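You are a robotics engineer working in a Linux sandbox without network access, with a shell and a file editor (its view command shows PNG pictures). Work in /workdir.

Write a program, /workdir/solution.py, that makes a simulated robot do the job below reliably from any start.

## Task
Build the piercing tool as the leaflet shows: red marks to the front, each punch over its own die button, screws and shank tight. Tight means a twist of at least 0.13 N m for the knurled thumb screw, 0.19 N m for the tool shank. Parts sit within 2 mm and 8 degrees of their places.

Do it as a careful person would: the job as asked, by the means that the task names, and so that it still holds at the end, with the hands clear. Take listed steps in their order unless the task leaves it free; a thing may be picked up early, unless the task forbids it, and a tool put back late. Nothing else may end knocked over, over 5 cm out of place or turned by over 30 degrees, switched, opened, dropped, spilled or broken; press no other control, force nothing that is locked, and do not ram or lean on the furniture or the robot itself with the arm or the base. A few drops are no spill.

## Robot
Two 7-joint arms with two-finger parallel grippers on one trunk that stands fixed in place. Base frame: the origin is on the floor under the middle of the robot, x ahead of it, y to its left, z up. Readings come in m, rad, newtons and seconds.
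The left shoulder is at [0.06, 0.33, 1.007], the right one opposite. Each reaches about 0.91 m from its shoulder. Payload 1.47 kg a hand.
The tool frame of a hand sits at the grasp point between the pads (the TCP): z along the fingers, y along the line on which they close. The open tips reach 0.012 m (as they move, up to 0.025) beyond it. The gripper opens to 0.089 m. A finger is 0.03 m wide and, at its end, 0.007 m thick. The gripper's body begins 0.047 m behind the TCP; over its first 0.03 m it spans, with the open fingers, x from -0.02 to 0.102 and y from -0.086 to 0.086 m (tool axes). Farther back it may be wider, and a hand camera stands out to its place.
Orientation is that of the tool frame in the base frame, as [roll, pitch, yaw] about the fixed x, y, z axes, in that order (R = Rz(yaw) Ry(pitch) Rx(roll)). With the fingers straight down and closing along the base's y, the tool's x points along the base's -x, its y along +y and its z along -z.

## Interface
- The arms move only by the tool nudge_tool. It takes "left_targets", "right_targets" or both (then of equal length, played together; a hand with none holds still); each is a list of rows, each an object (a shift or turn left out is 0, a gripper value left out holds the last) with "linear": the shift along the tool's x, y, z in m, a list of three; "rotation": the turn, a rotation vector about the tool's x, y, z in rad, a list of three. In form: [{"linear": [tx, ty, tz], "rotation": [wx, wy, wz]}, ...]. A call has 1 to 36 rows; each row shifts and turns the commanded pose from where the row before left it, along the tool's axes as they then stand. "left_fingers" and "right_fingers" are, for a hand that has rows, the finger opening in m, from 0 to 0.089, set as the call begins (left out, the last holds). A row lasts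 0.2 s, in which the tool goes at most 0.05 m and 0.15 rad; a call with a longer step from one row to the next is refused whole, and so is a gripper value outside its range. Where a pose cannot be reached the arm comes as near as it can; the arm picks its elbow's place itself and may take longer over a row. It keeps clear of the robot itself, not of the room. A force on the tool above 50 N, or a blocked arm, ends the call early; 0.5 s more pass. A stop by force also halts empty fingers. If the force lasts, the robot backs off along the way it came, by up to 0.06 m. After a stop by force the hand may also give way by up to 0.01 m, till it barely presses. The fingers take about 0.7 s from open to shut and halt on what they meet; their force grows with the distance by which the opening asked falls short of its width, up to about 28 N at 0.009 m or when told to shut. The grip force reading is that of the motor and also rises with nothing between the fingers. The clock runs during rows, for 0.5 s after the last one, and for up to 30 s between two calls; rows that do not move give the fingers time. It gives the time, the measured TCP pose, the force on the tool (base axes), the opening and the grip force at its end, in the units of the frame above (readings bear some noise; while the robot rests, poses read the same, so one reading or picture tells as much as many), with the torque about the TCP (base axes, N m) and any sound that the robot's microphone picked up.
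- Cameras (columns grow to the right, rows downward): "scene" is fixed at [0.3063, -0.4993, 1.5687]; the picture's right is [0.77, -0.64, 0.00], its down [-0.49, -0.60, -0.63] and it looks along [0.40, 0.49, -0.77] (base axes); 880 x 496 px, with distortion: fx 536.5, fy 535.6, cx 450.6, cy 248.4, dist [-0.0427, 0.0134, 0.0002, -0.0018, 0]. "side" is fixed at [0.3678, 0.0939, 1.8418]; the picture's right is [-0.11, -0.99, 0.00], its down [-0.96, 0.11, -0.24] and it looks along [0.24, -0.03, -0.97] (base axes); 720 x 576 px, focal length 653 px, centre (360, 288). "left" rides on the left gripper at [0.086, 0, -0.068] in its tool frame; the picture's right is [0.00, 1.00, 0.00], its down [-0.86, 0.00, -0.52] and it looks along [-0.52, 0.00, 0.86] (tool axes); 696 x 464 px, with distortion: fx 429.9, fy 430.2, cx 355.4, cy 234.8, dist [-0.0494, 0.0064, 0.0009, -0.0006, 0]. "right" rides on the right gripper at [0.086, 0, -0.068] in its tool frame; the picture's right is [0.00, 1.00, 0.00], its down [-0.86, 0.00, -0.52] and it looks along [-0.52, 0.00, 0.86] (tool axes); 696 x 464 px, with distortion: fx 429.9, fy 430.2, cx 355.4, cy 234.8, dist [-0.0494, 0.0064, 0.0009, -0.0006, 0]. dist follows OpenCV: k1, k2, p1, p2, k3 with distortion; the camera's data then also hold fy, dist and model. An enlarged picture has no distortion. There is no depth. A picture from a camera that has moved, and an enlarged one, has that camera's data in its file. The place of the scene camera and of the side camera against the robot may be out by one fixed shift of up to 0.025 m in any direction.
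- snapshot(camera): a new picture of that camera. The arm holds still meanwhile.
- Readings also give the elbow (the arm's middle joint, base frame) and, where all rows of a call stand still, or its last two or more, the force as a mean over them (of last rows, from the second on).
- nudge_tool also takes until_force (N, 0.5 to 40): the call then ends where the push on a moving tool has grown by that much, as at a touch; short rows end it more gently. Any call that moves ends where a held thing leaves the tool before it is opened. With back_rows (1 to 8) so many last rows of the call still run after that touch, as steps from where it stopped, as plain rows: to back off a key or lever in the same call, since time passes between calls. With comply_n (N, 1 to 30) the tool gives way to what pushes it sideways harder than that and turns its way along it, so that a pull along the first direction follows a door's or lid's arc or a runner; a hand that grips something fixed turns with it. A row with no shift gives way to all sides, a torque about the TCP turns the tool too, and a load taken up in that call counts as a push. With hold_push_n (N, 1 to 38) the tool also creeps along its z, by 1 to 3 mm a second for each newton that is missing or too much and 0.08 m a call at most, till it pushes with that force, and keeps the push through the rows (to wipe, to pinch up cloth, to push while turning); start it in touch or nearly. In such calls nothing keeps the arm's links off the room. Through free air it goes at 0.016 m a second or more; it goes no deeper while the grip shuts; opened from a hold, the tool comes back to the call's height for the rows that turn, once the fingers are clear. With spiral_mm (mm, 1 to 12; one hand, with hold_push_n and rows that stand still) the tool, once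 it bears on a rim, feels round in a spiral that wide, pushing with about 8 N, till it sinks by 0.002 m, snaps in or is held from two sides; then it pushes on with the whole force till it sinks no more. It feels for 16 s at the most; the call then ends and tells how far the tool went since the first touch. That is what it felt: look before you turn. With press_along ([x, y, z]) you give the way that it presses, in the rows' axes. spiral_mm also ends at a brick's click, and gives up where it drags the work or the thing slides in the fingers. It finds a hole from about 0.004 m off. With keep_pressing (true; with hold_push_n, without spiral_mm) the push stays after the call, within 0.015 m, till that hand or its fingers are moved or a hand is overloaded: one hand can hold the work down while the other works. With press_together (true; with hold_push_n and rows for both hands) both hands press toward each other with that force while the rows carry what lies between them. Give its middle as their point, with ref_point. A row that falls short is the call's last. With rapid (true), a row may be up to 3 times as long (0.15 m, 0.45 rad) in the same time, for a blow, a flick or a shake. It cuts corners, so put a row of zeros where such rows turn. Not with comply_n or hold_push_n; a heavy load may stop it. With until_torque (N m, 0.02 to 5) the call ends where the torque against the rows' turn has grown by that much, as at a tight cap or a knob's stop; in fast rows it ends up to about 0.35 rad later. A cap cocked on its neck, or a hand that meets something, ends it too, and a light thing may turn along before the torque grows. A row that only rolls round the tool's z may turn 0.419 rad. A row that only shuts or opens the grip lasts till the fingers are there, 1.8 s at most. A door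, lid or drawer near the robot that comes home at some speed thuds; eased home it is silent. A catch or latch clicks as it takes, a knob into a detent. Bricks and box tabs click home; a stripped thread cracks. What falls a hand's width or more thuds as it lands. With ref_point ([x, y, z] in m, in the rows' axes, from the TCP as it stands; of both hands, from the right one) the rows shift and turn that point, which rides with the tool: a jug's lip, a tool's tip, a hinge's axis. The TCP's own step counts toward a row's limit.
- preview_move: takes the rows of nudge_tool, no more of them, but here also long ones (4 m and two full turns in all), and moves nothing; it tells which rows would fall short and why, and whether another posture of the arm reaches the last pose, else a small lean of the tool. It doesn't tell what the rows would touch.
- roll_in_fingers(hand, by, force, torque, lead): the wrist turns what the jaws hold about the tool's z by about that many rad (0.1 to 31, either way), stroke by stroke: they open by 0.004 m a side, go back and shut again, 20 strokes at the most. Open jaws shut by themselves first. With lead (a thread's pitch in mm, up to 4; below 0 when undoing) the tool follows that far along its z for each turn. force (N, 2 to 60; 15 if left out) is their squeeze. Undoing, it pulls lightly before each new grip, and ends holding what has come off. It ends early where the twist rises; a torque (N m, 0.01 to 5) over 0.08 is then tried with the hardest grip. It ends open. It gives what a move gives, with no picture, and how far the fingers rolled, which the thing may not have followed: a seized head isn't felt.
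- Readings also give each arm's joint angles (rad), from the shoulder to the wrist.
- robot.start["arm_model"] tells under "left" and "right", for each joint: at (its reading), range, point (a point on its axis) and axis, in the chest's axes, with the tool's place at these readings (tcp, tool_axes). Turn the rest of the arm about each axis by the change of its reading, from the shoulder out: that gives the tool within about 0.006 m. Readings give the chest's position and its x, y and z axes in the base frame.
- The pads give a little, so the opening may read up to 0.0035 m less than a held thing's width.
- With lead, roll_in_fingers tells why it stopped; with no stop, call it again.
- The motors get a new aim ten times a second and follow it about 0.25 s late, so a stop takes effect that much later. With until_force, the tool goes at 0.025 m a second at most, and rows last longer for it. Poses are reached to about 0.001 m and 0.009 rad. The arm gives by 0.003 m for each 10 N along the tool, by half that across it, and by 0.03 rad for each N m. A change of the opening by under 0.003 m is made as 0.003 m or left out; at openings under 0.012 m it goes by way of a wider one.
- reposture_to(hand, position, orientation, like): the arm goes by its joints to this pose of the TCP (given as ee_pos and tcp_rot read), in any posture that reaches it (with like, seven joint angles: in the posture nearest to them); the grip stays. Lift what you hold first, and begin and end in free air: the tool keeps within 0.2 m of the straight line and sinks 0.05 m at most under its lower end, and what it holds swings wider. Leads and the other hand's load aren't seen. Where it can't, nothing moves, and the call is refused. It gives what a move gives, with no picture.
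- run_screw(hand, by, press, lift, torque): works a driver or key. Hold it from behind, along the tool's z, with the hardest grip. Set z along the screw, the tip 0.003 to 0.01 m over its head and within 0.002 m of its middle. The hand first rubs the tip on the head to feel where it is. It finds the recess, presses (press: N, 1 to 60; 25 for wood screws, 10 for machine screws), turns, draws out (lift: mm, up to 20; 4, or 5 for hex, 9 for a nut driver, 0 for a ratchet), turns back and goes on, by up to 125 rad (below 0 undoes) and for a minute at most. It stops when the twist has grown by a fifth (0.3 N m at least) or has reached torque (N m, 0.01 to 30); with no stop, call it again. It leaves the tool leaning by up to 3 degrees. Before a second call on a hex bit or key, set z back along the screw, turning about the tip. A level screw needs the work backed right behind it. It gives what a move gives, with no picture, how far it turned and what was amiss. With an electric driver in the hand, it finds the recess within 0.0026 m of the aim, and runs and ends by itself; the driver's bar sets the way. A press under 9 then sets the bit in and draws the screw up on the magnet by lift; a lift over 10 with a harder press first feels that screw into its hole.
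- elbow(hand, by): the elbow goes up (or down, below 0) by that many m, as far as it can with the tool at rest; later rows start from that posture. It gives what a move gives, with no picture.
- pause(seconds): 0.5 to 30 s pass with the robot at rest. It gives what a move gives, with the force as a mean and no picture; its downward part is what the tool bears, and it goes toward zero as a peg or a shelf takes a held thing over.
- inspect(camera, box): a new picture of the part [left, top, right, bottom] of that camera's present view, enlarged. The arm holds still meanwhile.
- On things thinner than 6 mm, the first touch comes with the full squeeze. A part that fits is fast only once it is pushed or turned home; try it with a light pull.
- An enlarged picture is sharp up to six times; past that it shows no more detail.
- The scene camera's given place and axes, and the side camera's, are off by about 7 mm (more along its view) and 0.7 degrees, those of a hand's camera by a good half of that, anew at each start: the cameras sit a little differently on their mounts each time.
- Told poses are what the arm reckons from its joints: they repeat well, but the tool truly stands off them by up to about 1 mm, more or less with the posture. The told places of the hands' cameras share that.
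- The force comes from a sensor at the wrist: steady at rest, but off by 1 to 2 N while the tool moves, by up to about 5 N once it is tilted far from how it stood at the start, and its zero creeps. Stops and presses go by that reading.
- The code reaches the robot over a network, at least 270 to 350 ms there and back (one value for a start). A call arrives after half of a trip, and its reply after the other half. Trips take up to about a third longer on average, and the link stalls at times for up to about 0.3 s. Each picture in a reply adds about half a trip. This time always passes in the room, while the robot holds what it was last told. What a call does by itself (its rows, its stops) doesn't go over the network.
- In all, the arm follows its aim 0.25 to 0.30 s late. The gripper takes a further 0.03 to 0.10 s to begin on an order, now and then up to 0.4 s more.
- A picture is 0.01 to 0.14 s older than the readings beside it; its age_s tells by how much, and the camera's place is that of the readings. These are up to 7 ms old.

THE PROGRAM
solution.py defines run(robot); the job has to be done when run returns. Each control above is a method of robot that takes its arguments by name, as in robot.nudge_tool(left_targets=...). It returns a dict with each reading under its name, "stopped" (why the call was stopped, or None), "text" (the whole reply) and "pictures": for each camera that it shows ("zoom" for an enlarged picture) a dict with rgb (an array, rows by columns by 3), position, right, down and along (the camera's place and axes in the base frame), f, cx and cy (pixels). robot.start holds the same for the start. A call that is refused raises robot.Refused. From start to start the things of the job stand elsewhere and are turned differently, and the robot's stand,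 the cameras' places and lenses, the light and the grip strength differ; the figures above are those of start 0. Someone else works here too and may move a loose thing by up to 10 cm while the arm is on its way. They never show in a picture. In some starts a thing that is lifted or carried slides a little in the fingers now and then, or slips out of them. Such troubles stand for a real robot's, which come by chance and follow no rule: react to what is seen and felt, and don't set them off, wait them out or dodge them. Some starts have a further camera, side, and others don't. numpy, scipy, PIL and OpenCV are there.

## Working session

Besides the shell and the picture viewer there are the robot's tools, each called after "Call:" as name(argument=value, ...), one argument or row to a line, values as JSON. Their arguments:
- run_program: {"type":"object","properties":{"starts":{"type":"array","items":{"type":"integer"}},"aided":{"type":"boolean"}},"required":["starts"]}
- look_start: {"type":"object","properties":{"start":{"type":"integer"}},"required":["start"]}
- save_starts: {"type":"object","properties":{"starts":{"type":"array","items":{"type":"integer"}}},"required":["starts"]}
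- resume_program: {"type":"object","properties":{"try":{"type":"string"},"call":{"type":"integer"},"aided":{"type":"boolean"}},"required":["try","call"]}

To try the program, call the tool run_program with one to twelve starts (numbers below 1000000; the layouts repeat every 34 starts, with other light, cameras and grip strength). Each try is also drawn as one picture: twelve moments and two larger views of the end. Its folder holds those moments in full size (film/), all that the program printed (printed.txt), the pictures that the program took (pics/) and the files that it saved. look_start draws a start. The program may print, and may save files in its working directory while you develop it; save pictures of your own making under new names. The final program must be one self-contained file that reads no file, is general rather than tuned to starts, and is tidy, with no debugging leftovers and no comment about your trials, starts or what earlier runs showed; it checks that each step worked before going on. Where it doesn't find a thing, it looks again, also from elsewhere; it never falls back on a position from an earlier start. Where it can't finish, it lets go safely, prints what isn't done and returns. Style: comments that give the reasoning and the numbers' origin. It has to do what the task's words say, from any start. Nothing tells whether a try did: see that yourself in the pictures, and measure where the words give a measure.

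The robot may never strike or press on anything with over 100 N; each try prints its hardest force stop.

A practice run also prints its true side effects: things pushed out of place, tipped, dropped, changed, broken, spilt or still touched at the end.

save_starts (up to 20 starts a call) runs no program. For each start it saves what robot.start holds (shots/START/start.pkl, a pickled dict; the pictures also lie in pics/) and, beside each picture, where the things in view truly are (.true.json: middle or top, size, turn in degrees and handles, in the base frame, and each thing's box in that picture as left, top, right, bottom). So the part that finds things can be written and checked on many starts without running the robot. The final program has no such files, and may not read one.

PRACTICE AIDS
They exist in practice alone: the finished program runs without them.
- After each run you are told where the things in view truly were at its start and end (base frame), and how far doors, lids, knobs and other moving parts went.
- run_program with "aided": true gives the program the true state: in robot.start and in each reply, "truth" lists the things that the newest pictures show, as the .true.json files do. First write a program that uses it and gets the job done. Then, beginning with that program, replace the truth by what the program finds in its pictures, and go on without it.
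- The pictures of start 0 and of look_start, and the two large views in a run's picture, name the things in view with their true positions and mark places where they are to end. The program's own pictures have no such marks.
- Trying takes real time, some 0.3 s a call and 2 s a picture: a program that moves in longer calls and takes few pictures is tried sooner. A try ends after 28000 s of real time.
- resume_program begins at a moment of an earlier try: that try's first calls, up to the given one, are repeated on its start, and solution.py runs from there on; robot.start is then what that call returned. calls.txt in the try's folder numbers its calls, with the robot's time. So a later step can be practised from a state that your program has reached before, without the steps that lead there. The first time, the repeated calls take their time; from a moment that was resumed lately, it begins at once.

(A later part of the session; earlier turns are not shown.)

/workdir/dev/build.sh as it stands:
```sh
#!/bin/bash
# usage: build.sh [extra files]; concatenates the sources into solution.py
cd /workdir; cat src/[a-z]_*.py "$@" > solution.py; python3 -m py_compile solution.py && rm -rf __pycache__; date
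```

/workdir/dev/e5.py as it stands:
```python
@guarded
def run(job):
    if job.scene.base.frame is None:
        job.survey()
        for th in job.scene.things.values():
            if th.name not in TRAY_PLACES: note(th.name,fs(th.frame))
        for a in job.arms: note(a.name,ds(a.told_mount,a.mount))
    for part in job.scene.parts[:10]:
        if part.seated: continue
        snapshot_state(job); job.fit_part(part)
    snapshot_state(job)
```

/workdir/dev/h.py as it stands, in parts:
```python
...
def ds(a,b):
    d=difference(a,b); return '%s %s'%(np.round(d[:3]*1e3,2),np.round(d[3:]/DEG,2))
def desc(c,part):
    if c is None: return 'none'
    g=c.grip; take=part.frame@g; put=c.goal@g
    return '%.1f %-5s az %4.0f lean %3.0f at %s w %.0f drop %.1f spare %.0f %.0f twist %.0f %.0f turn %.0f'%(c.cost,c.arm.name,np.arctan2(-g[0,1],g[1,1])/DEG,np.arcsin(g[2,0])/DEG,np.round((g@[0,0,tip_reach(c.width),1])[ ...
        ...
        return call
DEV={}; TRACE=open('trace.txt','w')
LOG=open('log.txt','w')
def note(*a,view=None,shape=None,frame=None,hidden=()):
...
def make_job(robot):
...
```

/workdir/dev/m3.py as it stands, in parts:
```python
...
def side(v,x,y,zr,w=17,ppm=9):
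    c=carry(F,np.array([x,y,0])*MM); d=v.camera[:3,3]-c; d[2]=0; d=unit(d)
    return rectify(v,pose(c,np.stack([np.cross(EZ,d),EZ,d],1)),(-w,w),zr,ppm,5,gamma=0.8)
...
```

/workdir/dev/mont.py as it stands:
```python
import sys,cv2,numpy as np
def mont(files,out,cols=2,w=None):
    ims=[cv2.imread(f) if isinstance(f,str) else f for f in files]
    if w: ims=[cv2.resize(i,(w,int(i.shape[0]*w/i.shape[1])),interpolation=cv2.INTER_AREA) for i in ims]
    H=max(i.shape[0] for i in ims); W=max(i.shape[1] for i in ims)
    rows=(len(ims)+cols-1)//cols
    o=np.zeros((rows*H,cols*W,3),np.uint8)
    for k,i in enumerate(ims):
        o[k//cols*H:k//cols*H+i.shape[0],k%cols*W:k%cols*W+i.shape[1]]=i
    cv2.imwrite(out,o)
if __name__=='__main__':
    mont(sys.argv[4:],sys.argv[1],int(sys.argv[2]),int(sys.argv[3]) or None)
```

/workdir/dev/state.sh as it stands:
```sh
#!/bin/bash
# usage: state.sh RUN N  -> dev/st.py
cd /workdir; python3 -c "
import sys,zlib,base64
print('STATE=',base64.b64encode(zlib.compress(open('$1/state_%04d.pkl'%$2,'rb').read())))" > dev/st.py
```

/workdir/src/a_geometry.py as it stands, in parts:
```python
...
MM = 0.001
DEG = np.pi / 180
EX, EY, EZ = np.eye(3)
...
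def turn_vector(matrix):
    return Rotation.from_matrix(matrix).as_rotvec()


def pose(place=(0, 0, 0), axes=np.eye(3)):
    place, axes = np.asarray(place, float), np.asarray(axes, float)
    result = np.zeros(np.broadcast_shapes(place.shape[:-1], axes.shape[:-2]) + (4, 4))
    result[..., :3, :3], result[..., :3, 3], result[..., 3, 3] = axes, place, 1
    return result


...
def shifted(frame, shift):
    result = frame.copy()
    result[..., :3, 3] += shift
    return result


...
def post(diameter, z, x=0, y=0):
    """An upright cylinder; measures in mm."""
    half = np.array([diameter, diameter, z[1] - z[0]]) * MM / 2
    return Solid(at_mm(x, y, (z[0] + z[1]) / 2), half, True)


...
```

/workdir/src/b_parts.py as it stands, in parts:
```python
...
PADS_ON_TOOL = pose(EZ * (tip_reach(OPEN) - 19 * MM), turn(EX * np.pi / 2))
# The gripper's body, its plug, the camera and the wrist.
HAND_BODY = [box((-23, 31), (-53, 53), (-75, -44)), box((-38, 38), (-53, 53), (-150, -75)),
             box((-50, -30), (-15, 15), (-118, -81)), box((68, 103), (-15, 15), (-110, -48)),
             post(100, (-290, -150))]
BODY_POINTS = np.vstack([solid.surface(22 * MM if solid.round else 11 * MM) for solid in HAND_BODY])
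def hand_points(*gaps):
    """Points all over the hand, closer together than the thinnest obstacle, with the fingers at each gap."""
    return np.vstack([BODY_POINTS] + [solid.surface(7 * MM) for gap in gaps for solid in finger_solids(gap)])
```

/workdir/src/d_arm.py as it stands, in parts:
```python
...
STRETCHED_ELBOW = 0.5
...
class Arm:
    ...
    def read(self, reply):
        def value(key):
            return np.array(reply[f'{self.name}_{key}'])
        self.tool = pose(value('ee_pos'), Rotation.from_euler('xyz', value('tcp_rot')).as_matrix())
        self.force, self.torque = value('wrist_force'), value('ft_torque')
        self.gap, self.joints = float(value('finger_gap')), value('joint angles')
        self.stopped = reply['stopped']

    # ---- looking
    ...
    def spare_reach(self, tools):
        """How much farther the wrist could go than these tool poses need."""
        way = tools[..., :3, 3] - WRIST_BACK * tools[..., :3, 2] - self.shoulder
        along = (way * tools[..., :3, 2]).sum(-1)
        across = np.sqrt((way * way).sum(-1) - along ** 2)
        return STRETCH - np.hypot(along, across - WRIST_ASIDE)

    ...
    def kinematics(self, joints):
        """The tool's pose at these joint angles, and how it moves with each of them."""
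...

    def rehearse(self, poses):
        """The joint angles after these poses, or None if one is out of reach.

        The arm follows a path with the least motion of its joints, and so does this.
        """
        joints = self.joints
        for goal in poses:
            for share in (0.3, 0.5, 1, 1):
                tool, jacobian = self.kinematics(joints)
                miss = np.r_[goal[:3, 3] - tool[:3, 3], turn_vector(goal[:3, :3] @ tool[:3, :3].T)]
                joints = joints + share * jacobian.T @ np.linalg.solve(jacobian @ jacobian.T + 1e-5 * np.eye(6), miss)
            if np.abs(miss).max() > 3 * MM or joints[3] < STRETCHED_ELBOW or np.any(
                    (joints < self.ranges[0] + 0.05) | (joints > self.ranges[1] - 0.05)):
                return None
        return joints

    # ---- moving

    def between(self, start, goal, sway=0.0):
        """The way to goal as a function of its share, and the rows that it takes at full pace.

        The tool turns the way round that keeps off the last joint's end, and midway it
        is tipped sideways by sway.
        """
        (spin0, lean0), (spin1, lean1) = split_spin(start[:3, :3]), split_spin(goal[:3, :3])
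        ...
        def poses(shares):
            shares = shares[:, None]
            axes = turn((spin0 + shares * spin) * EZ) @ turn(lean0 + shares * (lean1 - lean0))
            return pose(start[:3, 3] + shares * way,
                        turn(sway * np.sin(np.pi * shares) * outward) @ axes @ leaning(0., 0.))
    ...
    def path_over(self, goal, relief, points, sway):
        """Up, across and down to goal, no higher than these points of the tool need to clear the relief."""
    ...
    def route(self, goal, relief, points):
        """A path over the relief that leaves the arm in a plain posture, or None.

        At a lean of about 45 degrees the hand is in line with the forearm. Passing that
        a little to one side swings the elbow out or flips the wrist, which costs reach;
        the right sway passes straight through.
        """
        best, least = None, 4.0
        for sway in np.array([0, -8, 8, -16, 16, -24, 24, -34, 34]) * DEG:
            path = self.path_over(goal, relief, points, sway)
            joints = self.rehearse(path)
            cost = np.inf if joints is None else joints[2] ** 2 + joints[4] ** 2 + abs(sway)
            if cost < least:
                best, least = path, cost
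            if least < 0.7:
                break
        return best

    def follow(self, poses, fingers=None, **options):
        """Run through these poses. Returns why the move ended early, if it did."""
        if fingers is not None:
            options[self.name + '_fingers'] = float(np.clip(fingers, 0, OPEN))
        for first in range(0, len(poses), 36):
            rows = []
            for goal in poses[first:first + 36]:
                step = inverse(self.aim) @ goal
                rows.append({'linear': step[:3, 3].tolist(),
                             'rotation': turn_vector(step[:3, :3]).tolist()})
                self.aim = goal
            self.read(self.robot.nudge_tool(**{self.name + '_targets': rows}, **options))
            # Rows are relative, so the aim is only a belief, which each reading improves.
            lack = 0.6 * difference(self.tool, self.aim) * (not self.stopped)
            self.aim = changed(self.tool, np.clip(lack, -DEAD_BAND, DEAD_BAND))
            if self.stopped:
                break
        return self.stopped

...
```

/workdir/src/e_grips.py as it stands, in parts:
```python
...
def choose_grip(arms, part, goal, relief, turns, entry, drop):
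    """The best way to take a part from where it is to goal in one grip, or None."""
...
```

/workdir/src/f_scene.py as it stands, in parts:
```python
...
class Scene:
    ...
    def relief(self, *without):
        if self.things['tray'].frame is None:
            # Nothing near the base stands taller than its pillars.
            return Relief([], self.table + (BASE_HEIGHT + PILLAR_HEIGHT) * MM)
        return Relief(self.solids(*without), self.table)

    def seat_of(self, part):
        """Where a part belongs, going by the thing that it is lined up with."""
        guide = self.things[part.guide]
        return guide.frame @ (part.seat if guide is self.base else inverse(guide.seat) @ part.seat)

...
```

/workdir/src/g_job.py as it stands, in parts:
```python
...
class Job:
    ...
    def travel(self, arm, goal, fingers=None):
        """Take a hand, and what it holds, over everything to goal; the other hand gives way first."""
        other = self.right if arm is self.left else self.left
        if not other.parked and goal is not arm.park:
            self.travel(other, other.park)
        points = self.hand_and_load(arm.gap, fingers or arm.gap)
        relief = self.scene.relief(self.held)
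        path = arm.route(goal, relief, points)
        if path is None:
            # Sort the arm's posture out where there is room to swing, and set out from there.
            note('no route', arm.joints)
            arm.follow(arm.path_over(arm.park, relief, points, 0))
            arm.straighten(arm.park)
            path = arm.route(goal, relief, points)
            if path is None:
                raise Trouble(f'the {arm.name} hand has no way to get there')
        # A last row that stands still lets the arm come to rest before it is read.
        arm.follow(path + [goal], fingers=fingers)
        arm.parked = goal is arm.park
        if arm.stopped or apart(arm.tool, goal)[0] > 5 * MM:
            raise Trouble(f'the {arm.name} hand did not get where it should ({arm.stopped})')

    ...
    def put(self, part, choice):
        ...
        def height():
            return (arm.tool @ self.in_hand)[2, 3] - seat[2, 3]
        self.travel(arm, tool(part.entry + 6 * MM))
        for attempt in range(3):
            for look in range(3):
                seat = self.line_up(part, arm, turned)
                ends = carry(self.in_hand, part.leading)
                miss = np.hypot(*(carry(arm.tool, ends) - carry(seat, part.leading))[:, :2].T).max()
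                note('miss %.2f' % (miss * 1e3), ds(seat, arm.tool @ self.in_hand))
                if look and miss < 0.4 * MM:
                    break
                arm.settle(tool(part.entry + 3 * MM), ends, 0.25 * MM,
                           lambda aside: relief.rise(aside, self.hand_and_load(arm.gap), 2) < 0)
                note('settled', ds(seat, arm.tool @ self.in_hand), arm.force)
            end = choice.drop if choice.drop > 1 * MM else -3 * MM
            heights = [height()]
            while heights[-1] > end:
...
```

Call:
run_program(
  starts=[2],
  aided=true,
)

```text
start 2: the program ran to its end; ended at 99 s after 40 calls; force stops 0; side effects: none; picture: runs/018_start2/film.png
truly, at the start (base frame, m): packing plate middle [0.606, 0.336, 0.761], turned -74.0 degrees; die plate middle [0.688, 0.36, 0.764], turned -74.0 degrees; stripper plate middle [0.771, 0.385, 0.764], turned -74.0 degrees; punch holder middle [0.861, 0.447, 0.775], turned 118.0 degrees; backing plate middle [0.568, 0.138, 0.762], turned -83.0 degrees; round die button middle [0.614, -0.127, 0.77], turned -102.0 degrees; round punch middle [0.671, -0.139, 0.772], turned -102.0 degrees; square die button middle [0.603, -0.176, 0.77], turned -102.0 degrees; square punch middle [0.661, -0.188, 0.772], turned -102.0 degrees; oblong die button middle [0.593, -0.225, 0.77], turned -102.0 degrees; oblong punch middle [0.651, -0.237, 0.772], turned -102.0 degrees; triangular die button middle [0.583, -0.274, 0.77], turned -102.0 degrees; triangular punch middle [0.641, -0.286, 0.772], turned -102.0 degrees; dowel pin middle [0.725, -0.15, 0.769], turned -102.0 degrees; die spring middle [0.784, -0.163, 0.792], turned -102.0 degrees; dowel pin middle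 [0.715, -0.199, 0.769], turned -102.0 degrees
truly, at the end (base frame, m): packing plate middle [0.606, 0.336, 0.761], turned -74.0 degrees; die plate middle [0.688, 0.36, 0.764], turned -74.0 degrees; stripper plate middle [0.771, 0.385, 0.764], turned -74.0 degrees; punch holder middle [0.861, 0.447, 0.775], turned 118.0 degrees; backing plate middle [0.568, 0.138, 0.762], turned -83.0 degrees; round die button middle [0.614, -0.127, 0.77], turned -102.0 degrees; round punch middle [0.671, -0.139, 0.772], turned -102.0 degrees; square die button middle [0.603, -0.176, 0.77], turned -102.0 degrees; square punch middle [0.661, -0.188, 0.772], turned -102.0 degrees; oblong die button middle [0.593, -0.225, 0.77], turned -102.0 degrees; oblong punch middle [0.651, -0.237, 0.772], turned -102.0 degrees; triangular die button middle [0.583, -0.274, 0.77], turned -102.0 degrees; triangular punch middle [0.641, -0.286, 0.772], turned -102.0 degrees; dowel pin middle [0.699, 0.079, 0.766], turned -16.0 degrees; die spring middle [0.784, -0.163, 0.792], turned -102.0 degrees; dowel pin middle [0.715, -0.199, 0.769], turned -102.0 degrees
); job.fit_part(part)
                         ~~~~~~~~~~~~^^^^^^
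  File "solution.py", line 1351, in fit_part
    self.put(part, choice)
    ~~~~~~~~^^^^^^^^^^^^^^
  File "solution.py", line 1309, in put
    self.travel(arm, tool(part.entry + 6 * MM))
    ~~~~~~~~~~~^^^^^^^^^^^^^^^^^^^^^^^^^^^^^^^^
  File "solution.py", line 1198, in travel
    raise Trouble(f'the {arm.name} hand did not get where it should ({arm.stopped})')
<run_path>.Trouble: the right hand did not get where it should (stopped in row 11 (right hand): the held thing left the tool; the commanded pose is now the measured one)
```

```bash
cd /workdir; tail -n +11 runs/018_start2/log.txt
```

```text
33 left [-0.52 -0.33  4.35] [0.22 0.2  0.12]
33 right [ 0.21  0.77 -0.92] [-0.28 -0.08 -0.24]
33 left dowel pin 0.1 right az  -60 lean  15 at [ 0.  0. 29.] w 8 drop 0.0 spare 103 50 twist -4 2 turn -0
35 seen [-0.12 -0.93  0.16] [ 0.03 -0.02  0.06] 0.69
37 down [-0.14 -0.45  0.23] [-0.17 -0.12 -0.  ] [ 0.4  0.  -0.1] None
38 shut [-0.31 -0.48  0.5 ] [-0.17 -0.24 -0.  ] [ 0.1 -0.1  0.2] 0.0082
39 up [ 0.2 -0.1 -0.3] 0.0082 None
40 Traceback (most recent call last):
  File "solution.py", line 1419, in run
    try: body(job)
         ~~~~^^^^^
  File "solution.py", line 1432, in run
    snapshot_state(job); job.fit_part(part)
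                         ~~~~~~~~~~~~^^^^^^
  File "solution.py", line 1351, in fit_part
    self.put(part, choice)
    ~~~~~~~~^^^^^^^^^^^^^^
  File "solution.py", line 1309, in put
    self.travel(arm, tool(part.entry + 6 * MM))
    ~~~~~~~~~~~^^^^^^^^^^^^^^^^^^^^^^^^^^^^^^^^
  File "solution.py", line 1198, in travel
    raise Trouble(f'the {arm.name} hand did not get where it should ({arm.stopped})')
<run_path>.Trouble: the right hand did not get where it should (stopped in row 11 (right hand): the held thing left the tool; the commanded pose is now the measured one)
```

```bash
cd /workdir; tail -5 runs/018_start2/trace.txt | cut -c1-420; cat runs/018_start2/printed.txt | tail -5; ls runs/018_start2/film
```

```text
36 90.0 nudge r 1 {} [ 718.5 -153.1  821.2] [ 0.05  0.72  0.26  1.54 -0.24  0.64  0.08] F [ 0.2 -0.1  0. ] gap 0.016 
37 91.9 nudge r 1 {'until_force': 8} [ 718.2 -152.2  796.8] [ 0.07  0.77  0.24  1.54 -0.26  0.6   0.09] F [ 0.4  0.  -0.1] gap 0.016 
38 93.4 nudge r 1 {'right_fingers': 0.0} [ 718.1 -152.2  796.5] [ 0.07  0.77  0.24  1.54 -0.26  0.6   0.09] F [ 0.1 -0.1  0.2] gap 0.0082 
39 95.2 nudge r 1 {'until_force': 20} [ 717.9 -152.7  821.8] [ 0.06  0.72  0.25  1.54 -0.24  0.65  0.09] F [ 0.2 -0.1 -0.3] gap 0.0082 
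40 98.6 nudge r 11 {} [685.7  57.6 817.5] [ 0.39  0.94  0.27  1.18 -0.31  0.81  0.19] F [-0.2  0.  -0.3] gap 0.0 stopped in row 11 (right hand): the held thing left the tool; the commanded pose is now the measured one
    ~~~~~~~~~~~^^^^^^^^^^^^^^^^^^^^^^^^^^^^^^^^
  File "solution.py", line 1198, in travel
    raise Trouble(f'the {arm.name} hand did not get where it should ({arm.stopped})')
<run_path>.Trouble: the right hand did not get where it should (stopped in row 11 (right hand): the held thing left the tool; the commanded pose is now the measured one)

00_0s.png
01_7s.png
02_20s.png
03_25s.png
04_33s.png
05_41s.png
06_53s.png
07_58s.png
08_65s.png
09_88s.png
10_99s.png
11_99s.png
```

View /workdir/runs/018_start2/film.png

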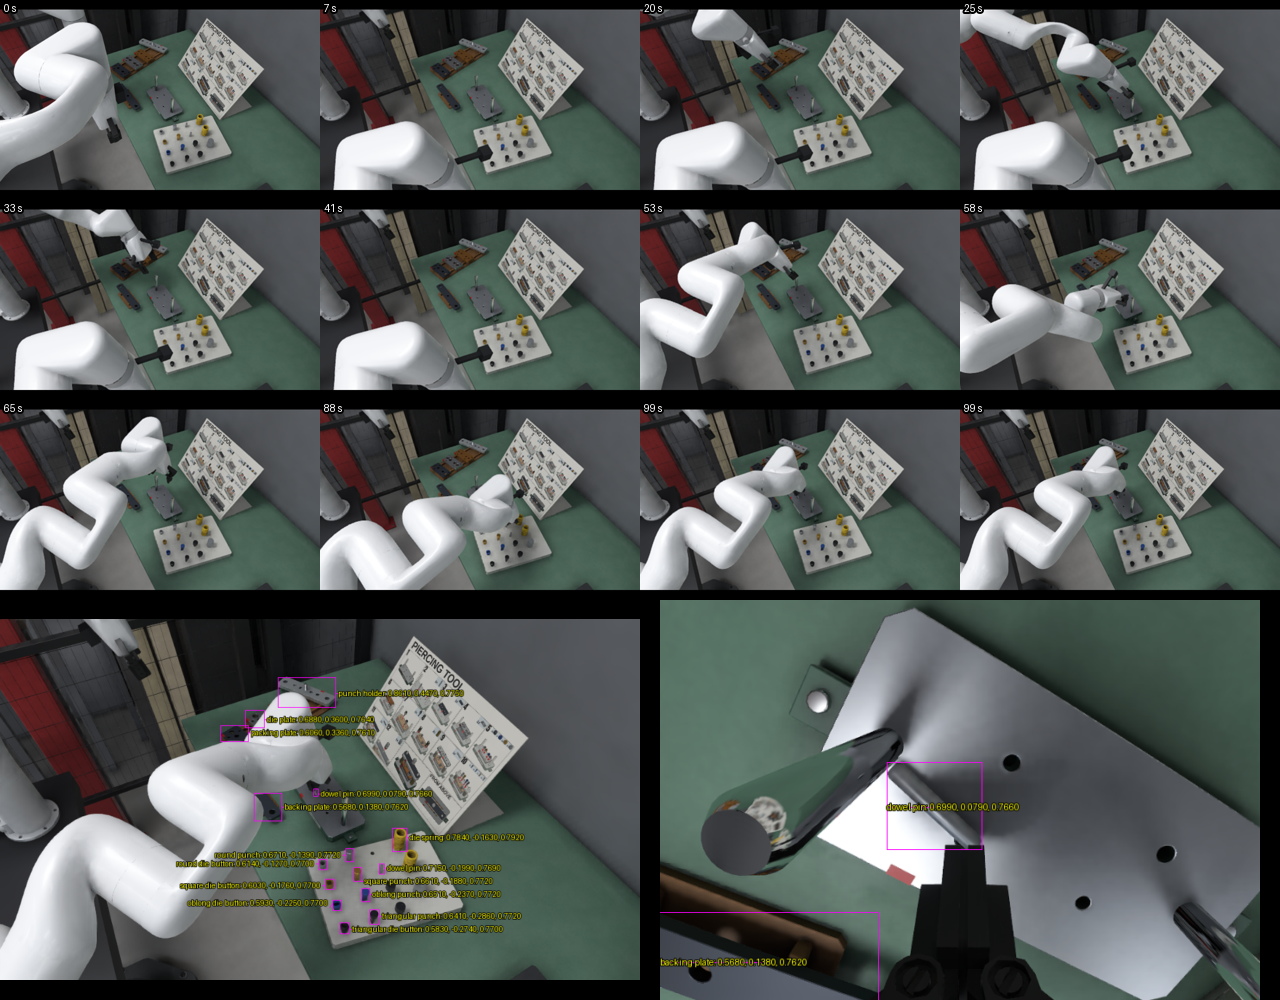

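```bash
cd /workdir; dev/state.sh runs/018_start2 33; dev/build.sh dev/st.py dev/h.py dev/e5.py
```

```text
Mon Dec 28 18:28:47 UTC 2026
```

Call:
resume_program(
  try="runs/018_start2",
  call=33,
  aided=true,
)

```text
start 2: the program ran to its end; ended at 227 s after 92 calls; force stops 0; side effects: none; picture: runs/019_start2/film.png
truly, at the start (base frame, m): packing plate middle [0.606, 0.336, 0.761], turned -74.0 degrees; die plate middle [0.688, 0.36, 0.764], turned -74.0 degrees; stripper plate middle [0.771, 0.385, 0.764], turned -74.0 degrees; punch holder middle [0.861, 0.447, 0.775], turned 118.0 degrees; backing plate middle [0.568, 0.138, 0.762], turned -83.0 degrees; round die button middle [0.614, -0.127, 0.77], turned -102.0 degrees; round punch middle [0.671, -0.139, 0.772], turned -102.0 degrees; square die button middle [0.603, -0.176, 0.77], turned -102.0 degrees; square punch middle [0.661, -0.188, 0.772], turned -102.0 degrees; oblong die button middle [0.593, -0.225, 0.77], turned -102.0 degrees; oblong punch middle [0.651, -0.237, 0.772], turned -102.0 degrees; triangular die button middle [0.583, -0.274, 0.77], turned -102.0 degrees; triangular punch middle [0.641, -0.286, 0.772], turned -102.0 degrees; dowel pin middle [0.725, -0.15, 0.769], turned -102.0 degrees; die spring middle [0.784, -0.163, 0.792], turned -102.0 degrees; dowel pin middle [0.715, -0.199, 0.769], turned -102.0 degrees
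truly, at the end (base frame, m): packing plate middle [0.711, 0.03, 0.765], turned -90.0 degrees; die plate middle [0.712, 0.031, 0.774], turned -90.0 degrees; stripper plate middle [0.771, 0.385, 0.764], turned -74.0 degrees; punch holder middle [0.861, 0.447, 0.775], turned 118.0 degrees; backing plate middle [0.568, 0.138, 0.762], turned -83.0 degrees; round die button middle [0.614, -0.127, 0.77], turned -102.0 degrees; round punch middle [0.671, -0.139, 0.772], turned -102.0 degrees; square die button middle [0.603, -0.176, 0.77], turned -102.0 degrees; square punch middle [0.661, -0.188, 0.772], turned -102.0 degrees; oblong die button middle [0.593, -0.225, 0.77], turned -102.0 degrees; oblong punch middle [0.651, -0.237, 0.772], turned -102.0 degrees; triangular die button middle [0.583, -0.274, 0.77], turned -102.0 degrees; triangular punch middle [0.641, -0.286, 0.772], turned -102.0 degrees; dowel pin middle [0.692, 0.062, 0.774], turned -97.0 degrees; die spring middle [0.784, -0.163, 0.792], turned -102.0 degrees; dowel pin middle [0.73, -0.018, 0.774], turned -88.0 degrees
        ~~~~^^^^^
  File "solution.py", line 1433, in run
    snapshot_state(job); job.fit_part(part)
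                         ~~~~~~~~~~~~^^^^^^
  File "solution.py", line 1350, in fit_part
    self.take(part, choice)
    ~~~~~~~~~^^^^^^^^^^^^^^
  File "solution.py", line 1255, in take
    self.travel(arm, shifted(grip, EZ * rise), choice.width + 2 * ROOM)
    ~~~~~~~~~~~^^^^^^^^^^^^^^^^^^^^^^^^^^^^^^^^^^^^^^^^^^^^^^^^^^^^^^^^
  File "solution.py", line 1193, in travel
    raise Trouble(f'the {arm.name} hand has no way to get there')
<run_path>.Trouble: the right hand has no way to get there
```

```bash
cd /workdir; cat runs/019_start2/log.txt
```

```text
33 left dowel pin 0.1 right az  -60 lean  15 at [ 0.  0. 29.] w 8 drop 0.0 spare 103 50 twist -4 2 turn -0
35 seen [ 0.15 -0.99  0.16] [ 0.03 -0.02  0.05] 0.67
37 down [ 0.58 -0.17  0.11] [ 0.05 -0.01  0.04] [ 0.3 -0.2  0. ] None
38 shut [0.39 0.08 0.06] [ 0.03 -0.01  0.15] [ 0.1 -0.2  0.1] 0.0082
39 up [ 0.5 -0.1 -0.2] 0.0082 None
41 held [-0.71  1.2  -0.26] [0.56 0.24 0.04] 0.68 [0.19 0.3  0.72]
41 guide [-0.11 -0.32 -0.15] [0.   0.   0.03] 0.88 [0.14 0.12 0.31]
41 miss 1.53 [-0.54  1.43 18.6 ] [ 0.65  0.4  -0.17]
45 settled [ 0.23 -0.19 15.04] [-0.14 -0.13 -0.12] [ 0.6 -0.1 -0.3]
46 held [-0.71  1.15 -0.3 ] [0.55 0.23 0.04] 0.67 [0.19 0.31 0.72]
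46 guide [-0.07 -0.43 -0.03] [ 0.   -0.    0.02] 0.87 [0.14 0.12 0.3 ]
46 miss 0.44 [ 0.42 -0.14 15.02] [-0.12 -0.16 -0.11]
47 settled [ 0.09 -0.23 14.78] [-0.15 -0.13 -0.11] [ 0.7 -0.2 -0.2]
48 held [-0.7   1.15 -0.3 ] [0.56 0.24 0.04] 0.68 [0.19 0.3  0.72]
48 guide [ 0.01 -0.39 -0.03] [ 0.   -0.    0.02] 0.88 [0.13 0.13 0.3 ]
48 miss 0.44 [ 0.43 -0.08 15.12] [-0.1  -0.15 -0.12]
51 settled [ 0.05  0.21 15.09] [-0.04 -0.07 -0.  ] [ 0.3 -0.3  0.1]
52   down to [-0.45  0.61  0.59] [-0.04 -0.07 -0.  ] [0.  0.6 0.3] [0.02 0.05 0.  ] stopped in row 16 (r
55 placed [-0.03 -0.16  0.72] [ 0.03 -0.03 -0.01] 0.79
55 right dowel pin 1.7 left  az -140 lean  50 at [ 3.  2. 36.] w 8 drop 0.0 spare 39 126 twist 45 46 turn -0
58 seen [0.07 0.19 0.03] [-0.01  0.01 -0.  ] 0.66
60 down [ 0.33  0.19 -0.32] [ 0.14 -0.25  0.06] [-1.4 -1.4 -0.3] None
61 shut [ 0.16  0.02 -0.06] [ 0.14 -0.19  0.06] [-1.5 -1.3  1.1] 0.0082
62 up [-1.1 -1.4  0.3] 0.0082 None
64 held [-0.02  0.14 -0.01] [ 0.32  0.06 -0.14] 0.72 [0.17 0.14 0.93]
64 guide [ 0.06  0.49 -0.02] [ 0.   -0.    0.11] 0.93 [0.16 0.19 0.47]
64 miss 0.23 [ 0.11 -0.2  17.39] [ 0.34 -0.06 -0.37]
68 settled [-0.23  0.3  15.6 ] [-0.01 -0.05 -0.04] [-1.4 -1.6  0.2]
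69 held [-0.1  -0.16 -0.08] [-0.09  0.21 -0.04] 0.72 [0.16 0.14 0.93]
69 guide [-0.13  0.52 -0.  ] [ 0.   -0.    0.12] 0.93 [0.16 0.19 0.46]
69 miss 0.12 [-0.12 -0.04 15.46] [-0.41  0.06 -0.05]
70   down to [ 0.15 -0.62 -0.88] [-0.38  0.06 -0.07] [-1.7 -1.   2.5] [ 0.01 -0.18  0.2 ] None
73 placed [-0.13  0.61  0.95] [-0.02 -0.02  0.  ] 0.61
73 packing plate 3.3 left  az -180 lean  20 at [22.  0.  6.] w 56 drop 1.1 spare 188 34 twist 81 71 turn -0
75 seen [-1.13 -0.03  0.59] [ 1.36  0.57 -0.02] 0.76
77 down [ 0.03  0.08 -0.19] [ 0.21 -0.11  0.02] [-0.4 -1.   0. ] None
78 shut [ 0.12 -0.02 -0.37] [ 0.21 -0.11  0.02] [-0.3 -1.2  0. ] 0.0562
79 up [-0.8 -0.7 -3.6] 0.0562 None
81 held [ 0.12 -0.06 -0.15] [-0.07 -0.65  0.2 ] 0.73 [0.12 0.08 0.2 ]
81 guide [-0.52  0.32  0.03] [-0.   -0.    0.07] 0.93 [0.13 0.16 0.24]
81 miss 0.91 [-0.58 -0.52 40.8 ] [-0.14 -0.67  0.22]
86 settled [-0.24  0.06 38.42] [-0.03 -0.08 -0.06] [-0.8 -0.7 -2.5]
87 held [ 0.13 -0.06 -0.13] [-0.07 -0.67  0.19] 0.73 [0.12 0.08 0.2 ]
87 guide [-0.34  0.17 -0.21] [-0.    0.    0.06] 0.94 [0.12 0.16 0.23]
87 miss 0.61 [-0.49  0.29 38.06] [-0.08 -0.14 -0.09]
91 settled [ 0.35  0.04 38.15] [-0.15 -0.2   0.02] [-0.5 -0.9 -3.1]
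92 held [ 0.12 -0.06 -0.13] [-0.06 -0.73  0.2 ] 0.71 [0.12 0.08 0.2 ]
92 guide [-0.43  0.36 -0.21] [-0.    0.    0.07] 0.94 [0.12 0.16 0.23]
92 miss 0.31 [-0.15  0.22 38.23] [-0.08 -0.37 -0.06]
93   down to [0.53 0.25 1.95] [-0.15 -0.26  0.02] [-0.7 -0.9 -2.3] [ 0.1  -0.09  0.03] None
96 placed [-0.2   0.73 -0.55] [ 0.02 -0.04  0.22] 0.77
96 die plate 1.7 left  az -180 lean  15 at [0. 0. 5.] w 56 drop 1.3 spare 113 34 twist 83 71 turn -0
98 seen [-0.59 -0.37  1.22] [-0.09  0.35 -0.21] 0.84
100 down [ 0.76  0.97 -0.04] [ 0.08 -0.07  0.32] [-0.6 -0.7  0. ] None
101 shut [-0.33  0.34 -0.12] [ 0.11 -0.07  0.21] [-2.3 -0.4  1.9] 0.0562
102 up [ 0.  -0.2 -5.5] 0.0562 None
104 held [ 0.96 -0.08 -0.29] [-0.01 -0.03 -0.17] 0.75 [0.1  0.07 0.15]
104 guide [-0.48  0.61 -0.02] [ 0.   -0.    0.01] 0.96 [0.51 0.11 0.2 ]
104 miss 1.81 [ 1.78 -0.07 34.98] [-0.16 -0.34 -0.36]
106 settled [-0.03  0.01 32.44] [-0.21 -0.16  0.2 ] [-0.4 -0.6 -5.3]
107 held [ 1.03 -0.05 -0.19] [-0.    0.01 -0.22] 0.77 [0.09 0.07 0.14]
107 guide [-0.2   0.72  0.06] [ 0.   -0.    0.03] 0.96 [1.24 0.11 0.2 ]
107 miss 0.91 [-0.47  0.73 32.67] [-0.14 -0.24  0.07]
113 settled [ 0.08  0.28 31.94] [-0.03  0.05 -0.11] [-0.7 -0.5 -5.5]
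114 held [ 1.05 -0.06 -0.19] [-0.    0.03 -0.21] 0.78 [0.09 0.07 0.14]
114 guide [-0.25  0.66  0.06] [ 0.   -0.    0.02] 0.96 [1.1  0.11 0.19]
114 miss 0.94 [-0.28  0.82 32.1 ] [ 0.03 -0.08 -0.09]
118 settled [-0.06 -0.16 31.74] [-0.03  0.07 -0.09] [-0.2 -0.5 -5.7]
119   down to [-0.87 -0.16  3.32] [-0.03  0.3  -0.09] [-0.3 -1.2 -3.9] [ 0.18 -0.09  0.02] stopped in row 20 (l
122 placed [-1.16  0.99 -0.04] [ 0.02 -0.13  0.02] 0.8
122 round die button 4.6 right az  -50 lean  50 at [-5.  5. 17.] w 17 drop 8.7 spare 292 122 twist -22 -19 turn -0
123 no route [-0.16 -0.6   0.    2.45  0.05  1.04 -0.18]
125 Traceback (most recent call last):
  File "solution.py", line 1420, in run
    try: body(job)
         ~~~~^^^^^
  File "solution.py", line 1433, in run
    snapshot_state(job); job.fit_part(part)
                         ~~~~~~~~~~~~^^^^^^
  File "solution.py", line 1350, in fit_part
    self.take(part, choice)
    ~~~~~~~~~^^^^^^^^^^^^^^
  File "solution.py", line 1255, in take
    self.travel(arm, shifted(grip, EZ * rise), choice.width + 2 * ROOM)
    ~~~~~~~~~~~^^^^^^^^^^^^^^^^^^^^^^^^^^^^^^^^^^^^^^^^^^^^^^^^^^^^^^^^
  File "solution.py", line 1193, in travel
    raise Trouble(f'the {arm.name} hand has no way to get there')
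<run_path>.Trouble: the right hand has no way to get there
```

```bash
cd /workdir; cat >> dev/common.py <<'E'
def load_job(run,n):
    g=dict(globals()); import io,builtins,base64,zlib
    h=open('/workdir/dev/h.py').read().replace("open('trace.txt','w')","sys.stdout").replace("open('log.txt','w')","sys.stdout")
    exec(compile(h,'h','exec'),globals())
    globals()['STATE']=base64.b64encode(zlib.compress(open(f'{run}/state_{n:04d}.pkl','rb').read()))
    class R: start={}; Refused=Exception
    return make_job(R())
E
cat > dev/m14.py <<'E'
exec(open('/workdir/dev/common.py').read())
job=load_job('runs/019_start2',122); sc=job.scene; part=sc.parts[4]
c=choose_grip(job.arms,part,sc.seat_of(part),sc.relief(part),part.turns,part.entry,part.drop); print(desc(c,part))
arm=c.arm; print(arm.ranges)
goal=shifted(part.frame@c.grip,EZ*0.02); rel=sc.relief(); pts=hand_points(0.025)
for sway in (0,8,-8,24,-24):
    path=arm.path_over(goal,rel,pts,sway*DEG); j=arm.joints; j0=j
    for g in path:
        arm.joints=j; r=arm.ranges; arm.ranges=r*10; j2=arm.rehearse([g]); arm.ranges=r
        if j2 is None: print('fail'); break
        j=j2
    arm.joints=j0; print(sway,len(path),j)
E
python3 dev/m14.py
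```

```text
4.6 right az  -50 lean  50 at [-5.  5. 17.] w 17 drop 8.7 spare 292 122 twist -22 -19 turn -0
[[-3.05 -2.02 -3.05 -0.05 -3.05 -1.66 -3.05]
 [ 3.05  2.06  3.05  3.16  3.05  3.11  3.05]]
fail
0 13 [ 0.08 -0.31  0.08  2.67  0.24  0.25 -0.28]
fail
8 13 [ 0.1  -0.4  -0.04  2.65  0.37  0.44 -0.39]
fail
-8 13 [-0.16 -0.2   0.34  2.67 -0.11  0.08  0.  ]
fail
24 14 [ 0.17 -0.4  -0.22  2.6   0.63  0.6  -0.6 ]
fail
-24 15 [-0.44 -0.35  0.65  2.63 -0.52  0.31  0.35]
```

```bash
cd /workdir; cat >> dev/m14.py <<'E'
path=arm.path_over(goal,rel,pts,0); j=j0
for g in path:
    for share in (0.3,0.5,1,1):
        tool,J=arm.kinematics(j); miss=np.r_[g[:3,3]-tool[:3,3],turn_vector(g[:3,:3]@tool[:3,:3].T)]
        j=j+share*J.T@np.linalg.solve(J@J.T+1e-5*np.eye(6),miss)
    print(np.round(g[:3,3]*1e3),j,np.abs(miss).max(),np.linalg.svd(J)[1][-1],arm.spare_reach(g))
print(arm.pivots,arm.pivot_axes,arm.model_joints)
E
python3 dev/m14.py | tail -32
```

```text
fail
-8 13 [-0.16 -0.2   0.34  2.67 -0.11  0.08  0.  ]
fail
24 14 [ 0.17 -0.4  -0.22  2.6   0.63  0.6  -0.6 ]
fail
-24 15 [-0.44 -0.35  0.65  2.63 -0.52  0.31  0.35]
[ 426. -372. 1033.] [-0.15 -0.6   0.01  2.48  0.06  0.99 -0.18] 3.657829336774148e-05 0.2035213540856532 0.31637992001642473
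[ 437. -356. 1019.] [-0.12 -0.59  0.03  2.52  0.08  0.89 -0.18] 0.0001420053013937994 0.20215923630559873 0.3292909475027715
[ 454. -334.  999.] [-0.08 -0.55  0.05  2.58  0.11  0.74 -0.19] 0.00030878355329438945 0.1977097499558782 0.34553798997610924
[ 470. -312.  979.] [-0.04 -0.49  0.07  2.63  0.14  0.58 -0.21] 0.0003623816756980773 0.19180116764532137 0.3586397237285122
[ 487. -290.  958.] [ 0.01 -0.41  0.08  2.66  0.18  0.42 -0.24] 0.0005138476687767163 0.18574636731276753 0.3679354411670428
[ 503. -268.  938.] [ 0.08 -0.31  0.08  2.67  0.24  0.25 -0.28] 0.0010796566907584552 0.14416668450664596 0.3727958606612464
[ 519. -245.  918.] [ 0.21 -0.19  0.02  2.66  0.36  0.08 -0.39] 0.0035767431560842296 0.07704742174138508 0.37272576148959696
[ 536. -223.  898.] [ 0.74 -0.04 -0.36  2.56  1.03 -0.06 -0.98] 0.01848852386422531 0.014950524814152898 0.36746266133333877
[ 552. -201.  877.] [ 0.87  0.12 -0.47  2.33  1.95  0.01 -1.87] 0.004338846302644727 0.046620694391387836 0.3570298800819502
[ 569. -179.  857.] [ 0.92  0.24 -0.54  2.25  2.25  0.13 -2.18] 0.00272232231065282 0.07931397643588216 0.34172172593963945
[ 585. -157.  837.] [ 0.95  0.35 -0.59  2.2   2.39  0.25 -2.3 ] 0.0012725484379130416 0.11008497352755982 0.3220374195156031
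[ 596. -141.  823.] [ 0.96  0.43 -0.6   2.17  2.46  0.34 -2.35] 0.0003580128788373975 0.1287586056403693 0.305988020654993
[ 602. -133.  816.] [ 0.96  0.47 -0.6   2.15  2.49  0.38 -2.37] 6.293841093898637e-05 0.13705442298350004 0.29734896431344193
[[ 0.06 -0.33  1.01]
 [ 0.06 -0.33  1.01]
 [ 0.03 -0.49  1.25]
 [ 0.07 -0.46  1.27]
 [ 0.35 -0.26  1.34]
 [ 0.35 -0.26  1.34]
 [ 0.41 -0.21  1.24]] [[ 0.    0.    1.  ]
 [-0.98  0.19  0.  ]
 [-0.1  -0.54  0.84]
 [-0.6   0.7   0.38]
 [ 0.76  0.65 -0.01]
 [-0.65  0.76 -0.  ]
 [-0.   -0.   -1.  ]] [ 1.38 -0.58 -0.77  2.02 -0.39  1.56 -2.44]
```

```bash
cd /workdir; cat > dev/m15.py <<'E'
exec(open('/workdir/dev/common.py').read())
job=load_job('runs/019_start2',122); sc=job.scene; part=sc.parts[4]
c=choose_grip(job.arms,part,sc.seat_of(part),sc.relief(part),part.turns,part.entry,part.drop); print(desc(c,part))
arm=c.arm
goal=shifted(part.frame@c.grip,EZ*0.02); rel=sc.relief(); pts=hand_points(0.025)
for lam in (1e-5,1e-3,1e-2):
  for sway in range(-28,13,4):
    path=arm.path_over(goal,rel,pts,sway*DEG); j=arm.joints; worst=0
    for g in path:
        for share in (0.3,0.5,1,1):
            tool,J=arm.kinematics(j); miss=np.r_[g[:3,3]-tool[:3,3],turn_vector(g[:3,:3]@tool[:3,:3].T)]
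            j=j+share*J.T@np.linalg.solve(J@J.T+lam*np.eye(6),miss)
        worst=max(worst,np.abs(miss).max())
    print(lam,sway,j,round(worst,3))
E
python3 dev/m15.py; grep -n "nudge l" runs/019_start2/trace.txt | cut -c1-150 | sed -n 1,22p
```

```text
4.6 right az  -50 lean  50 at [-5.  5. 17.] w 17 drop 8.7 spare 292 122 twist -22 -19 turn -0
1e-05 -28 [-0.89  0.95  1.14  2.16 -2.47  0.4   1.61] 0.008
1e-05 -24 [-0.89  0.96  1.15  2.16 -2.47  0.4   1.6 ] 0.038
1e-05 -20 [-0.9   0.97  1.16  2.16 -2.46  0.41  1.57] 0.01
1e-05 -16 [-2.08 -0.91  2.1   2.26 -0.75 -0.98  1.  ] 0.011
1e-05 -12 [-2.11 -0.86  2.15  2.27 -0.75 -0.95  0.95] 0.013
1e-05 -8 [-2.73 -0.55  2.93  2.37 -0.45 -0.69  0.27] 0.036
1e-05 -4 [ 0.76  0.65 -0.64  2.33 -0.64 -0.79  0.61] 0.063
1e-05 0 [ 0.96  0.47 -0.6   2.15  2.49  0.38 -2.37] 0.018
1e-05 4 [ 0.9   0.46 -0.54  2.14  2.51  0.36 -2.42] 0.009
1e-05 8 [ 0.85  0.44 -0.49  2.14  2.52  0.35 -2.45] 0.007
1e-05 12 [ 0.81  0.44 -0.45  2.13  2.54  0.34 -2.48] 0.006
0.001 -28 [-0.89  0.95  1.14  2.16 -2.47  0.4   1.61] 0.009
0.001 -24 [-0.89  0.96  1.15  2.16 -2.47  0.4   1.6 ] 0.011
0.001 -20 [-2.12 -0.86  2.15  2.27 -0.74 -0.95  0.94] 0.035
0.001 -16 [-2.22 -0.75  2.3   2.3  -0.71 -0.87  0.79] 0.026
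0.001 -12 [-2.41 -0.64  2.53  2.33 -0.62 -0.78  0.58] 0.028
0.001 -8 [-0.31  0.63  0.67  2.4   0.13 -0.63 -0.53] 0.038
0.001 -4 [ 0.05  0.54  0.22  2.4  -0.21 -0.64 -0.09] 0.018
0.001 0 [ 0.9   0.45 -0.54  2.14  2.51  0.36 -2.42] 0.026
0.001 4 [ 0.87  0.45 -0.51  2.14  2.52  0.35 -2.44] 0.011
0.001 8 [ 0.84  0.44 -0.48  2.14  2.53  0.34 -2.46] 0.007
0.001 12 [ 0.81  0.44 -0.44  2.13  2.54  0.34 -2.48] 0.007
0.01 -28 [-2.14 -0.84  2.18  2.28 -0.74 -0.93  0.91] 0.064
0.01 -24 [-2.21 -0.76  2.28  2.3  -0.71 -0.88  0.81] 0.066
0.01 -20 [-0.77  0.28  1.01  2.64 -0.08 -0.45 -0.29] 0.092
0.01 -16 [-0.24  0.6   0.58  2.41  0.05 -0.63 -0.43] 0.073
0.01 -12 [-0.16  0.57  0.47  2.41 -0.03 -0.63 -0.32] 0.045
0.01 -8 [-0.07  0.55  0.37  2.41 -0.11 -0.63 -0.22] 0.016
0.01 -4 [-0.02  0.55  0.3   2.4  -0.15 -0.63 -0.16] 0.013
0.01 0 [-0.28  0.62  0.64  2.41  0.1  -0.63 -0.5 ] 0.085
0.01 4 [ 0.83  0.44 -0.47  2.13  2.52  0.34 -2.46] 0.072
0.01 8 [ 0.84  0.44 -0.47  2.14  2.52  0.34 -2.46] 0.053
0.01 12 [ 0.81  0.44 -0.45  2.13  2.53  0.34 -2.47] 0.039
19:57 111.1 nudge l 23 {'left_fingers': 0.016} [ 706.8 -187.   830.7] [ 0.36  1.14  0.5   1.13  0.28  0.18 -0.93] F [-1.8 -1.6  0. ] gap 0.0156 
20:59 112.7 nudge l 1 {} [ 706.7 -187.2  820.6] [ 0.36  1.17  0.51  1.12  0.28  0.17 -0.94] F [-1.7 -1.2  0.6] gap 0.0156 
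21:60 114.6 nudge l 1 {'until_force': 8} [ 707.9 -186.4  797. ] [ 0.37  1.22  0.51  1.09  0.27  0.16 -0.95] F [-1.4 -1.4 -0.3] gap 0.0156 
22:61 115.9 nudge l 1 {'left_fingers': 0.0} [ 708.1 -186.4  796.7] [ 0.37  1.22  0.51  1.09  0.27  0.16 -0.95] F [-1.5 -1.3  1.1] gap 0.0082 
23:62 117.7 nudge l 1 {'until_force': 20} [ 708.2 -185.9  820.7] [ 0.36  1.16  0.49  1.12  0.27  0.18 -0.93] F [-1.1 -1.4  0.3] gap 0.0082 
24:63 121.6 nudge l 14 {} [720.  -8. 819.] [-0.09  0.96  0.71  1.66  0.39 -0.08 -1.12] F [-1.3 -1.4 -0.3] gap 0.0082 
25:65 123.5 nudge l 2 {} [721.   -7.5 816.1] [-0.08  0.96  0.7   1.66  0.39 -0.09 -1.12] F [-1.4 -1.5 -0.5] gap 0.0082 
26:66 125.0 nudge l 3 {} [720.3  -8.  816.7] [-0.08  0.96  0.7   1.66  0.39 -0.09 -1.12] F [-1.3 -1.6 -0.6] gap 0.0082 
27:67 126.5 nudge l 3 {} [720.3  -7.8 816. ] [-0.08  0.96  0.7   1.66  0.39 -0.08 -1.11] F [-1.7 -1.8 -0.4] gap 0.0082 
28:68 128.0 nudge l 3 {} [720.9  -7.4 817.1] [-0.08  0.96  0.7   1.66  0.39 -0.08 -1.11] F [-1.4 -1.6  0.2] gap 0.0082 
29:70 132.6 nudge l 16 {'until_force': 6} [720.3  -7.6 800.7] [-0.09  1.01  0.71  1.65  0.37 -0.1  -1.13] F [-1.7 -1.   2.5] gap 0.0082 
30:71 133.8 nudge l 1 {'left_fingers': 0.013000000000000001} [720.1  -7.6 797.9] [-0.09  1.01  0.72  1.65  0.37 -0.11 -1.13] F [-1.6 -1.5  0. ] gap 0.
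31:72 136.2 nudge l 4 {'until_force': 8} [720.3  -6.4 835.5] [-0.09  0.91  0.7   1.67  0.39 -0.06 -1.09] F [-1.2 -1.4 -0.5] gap 0.0129 
32:74 141.6 nudge l 18 {'left_fingers': 0.064} [609.7 322.  800.8] [-0.54  0.52  0.49  1.96  0.17  0.68 -1.52] F [-0.7 -1.  -0.2] gap 0.0636 
33:76 143.3 nudge l 1 {} [610.2 322.1 795.3] [-0.54  0.52  0.49  1.99  0.17  0.63 -1.53] F [-0.2 -0.7 -0.1] gap 0.0636 
34:77 144.7 nudge l 1 {'until_force': 8} [610.  322.5 782.4] [-0.53  0.55  0.48  2.    0.16  0.59 -1.53] F [-0.4 -1.   0. ] gap 0.0636 
35:78 146.5 nudge l 1 {'left_fingers': 0.0} [610.1 322.5 782.6] [-0.53  0.55  0.48  2.    0.16  0.59 -1.53] F [-0.3 -1.2  0. ] gap 0.0562 
36:79 148.4 nudge l 1 {'until_force': 20} [610.2 323.1 807.6] [-0.54  0.49  0.49  1.99  0.18  0.65 -1.53] F [-0.8 -0.7 -3.6] gap 0.0562 
37:80 152.8 nudge l 17 {} [710.9  16.3 827.6] [ 0.11  1.02  0.47  1.03 -0.09  1.01 -1.19] F [-0.7 -0.5 -2.7] gap 0.0562 
38:82 154.7 nudge l 2 {} [710.6  16.1 825.1] [ 0.11  1.02  0.47  1.04 -0.09  1.01 -1.18] F [-0.7 -0.3 -2.8] gap 0.0562 
39:83 156.2 nudge l 3 {} [711.3  15.  824.9] [ 0.12  1.04  0.47  1.   -0.09  1.04 -1.19] F [-0.5 -0.7 -2.8] gap 0.0562 
40:84 157.7 nudge l 3 {} [710.7  16.  825.9] [ 0.12  1.03  0.47  1.03 -0.09  1.02 -1.19] F [-0.6 -0.6 -2.9] gap 0.0562 
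```

```bash
cd /workdir; python3 - <<'E'
s=open('src/d_arm.py').read()
old=s[s.index("    def rehearse"):s.index("    # ---- moving")]
s=s.replace(old,'''    def rehearse(self, poses):
        """The joint angles after these poses and the worst lag behind them; None if out of reach.

        The arm follows a path with the least motion of its joints, and so does this.
        """
        joints, lag = self.joints, 0
        for goal in list(poses) + [poses[-1]] * 2:
            for share in (0.3, 0.5, 1, 1):
                tool, jacobian = self.kinematics(joints)
                miss = np.r_[goal[:3, 3] - tool[:3, 3], turn_vector(goal[:3, :3] @ tool[:3, :3].T)]
                joints = joints + share * jacobian.T @ np.linalg.solve(jacobian @ jacobian.T + 1e-3 * np.eye(6), miss)
            lag = max(lag, np.abs(miss).max())
            if lag > 0.05 or joints[3] < STRETCHED_ELBOW or np.any(
                    (joints < self.ranges[0] + 0.05) | (joints > self.ranges[1] - 0.05)):
                return None
        return (joints, lag) if np.abs(miss).max() < 2 * MM else None

''')
old=s[s.index("        At a lean of about 45"):s.index("    def follow")]
s=s.replace(old,'''        At a lean of about 45 degrees the hand is in line with the forearm. Passing close
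        by that spins the wrist, which then lags or ends up flipped, at a cost in reach;
        a sway on the way keeps clear of it or picks the side to pass on.
        """
        best, least = None, np.inf
        for sway in np.array([0, -8, 8, -16, 16, -24, 24, -34, 34]) * DEG:
            path = self.path_over(goal, relief, points, sway) + [goal]
            joints, lag = self.rehearse(path) or (np.zeros(7), np.inf)
            cost = 0.2 * (joints[2] ** 2 + joints[4] ** 2) + 150 * lag + abs(sway)
            if cost < least:
                best, least = path, cost
            if least < 0.6:
                break
        return best

''')
s=s.replace('''        self.stopped = reply['stopped']
''','''        self.stopped = reply['stopped']
''')
s=s.replace('''        self.tool = pose(value('ee_pos'), Rotation.from_euler('xyz', value('tcp_rot')).as_matrix())
''','''        self.tool = pose(value('ee_pos'), Rotation.from_euler('xyz', value('tcp_rot')).as_matrix())
''')
open('src/d_arm.py','w').write(s)
s=open('src/g_job.py').read()
s=s.replace("        # A last row that stands still lets the arm come to rest before it is read.\n        arm.follow(path + [goal], fingers=fingers)\n","        arm.follow(path, fingers=fingers)\n")
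s=s.replace("note('miss %.2f' % (miss * 1e3), ds(seat, arm.tool @ self.in_hand))","note('miss %.2f' % (miss * 1e3), ds(seat, arm.tool @ self.in_hand), 'lack', arm.lacks[-1] * np.repeat([1e3, 1 / DEG], 3))")
open('src/g_job.py','w').write(s)
s=open('src/b_parts.py').read()
s=s.replace("post(100, (-290, -150))]","post(100, (-200, -150)), post(240, (-295, -200))]")
s=s.replace("# The gripper's body, its plug, the camera and the wrist.","# The gripper's body, its plug, the camera and the wrist, whose knuckle may stand to any side.")
open('src/b_parts.py','w').write(s)
E
python3 dev/mont.py v/t.png 2 700 runs/019_start2/n0035_seen.jpg runs/019_start2/n0041_held.jpg runs/019_start2/n0055_placed.jpg runs/019_start2/n0064_held.jpg runs/019_start2/n0087_held.jpg runs/019_start2/n0122_placed.jpg
```

```text
(no output)
```

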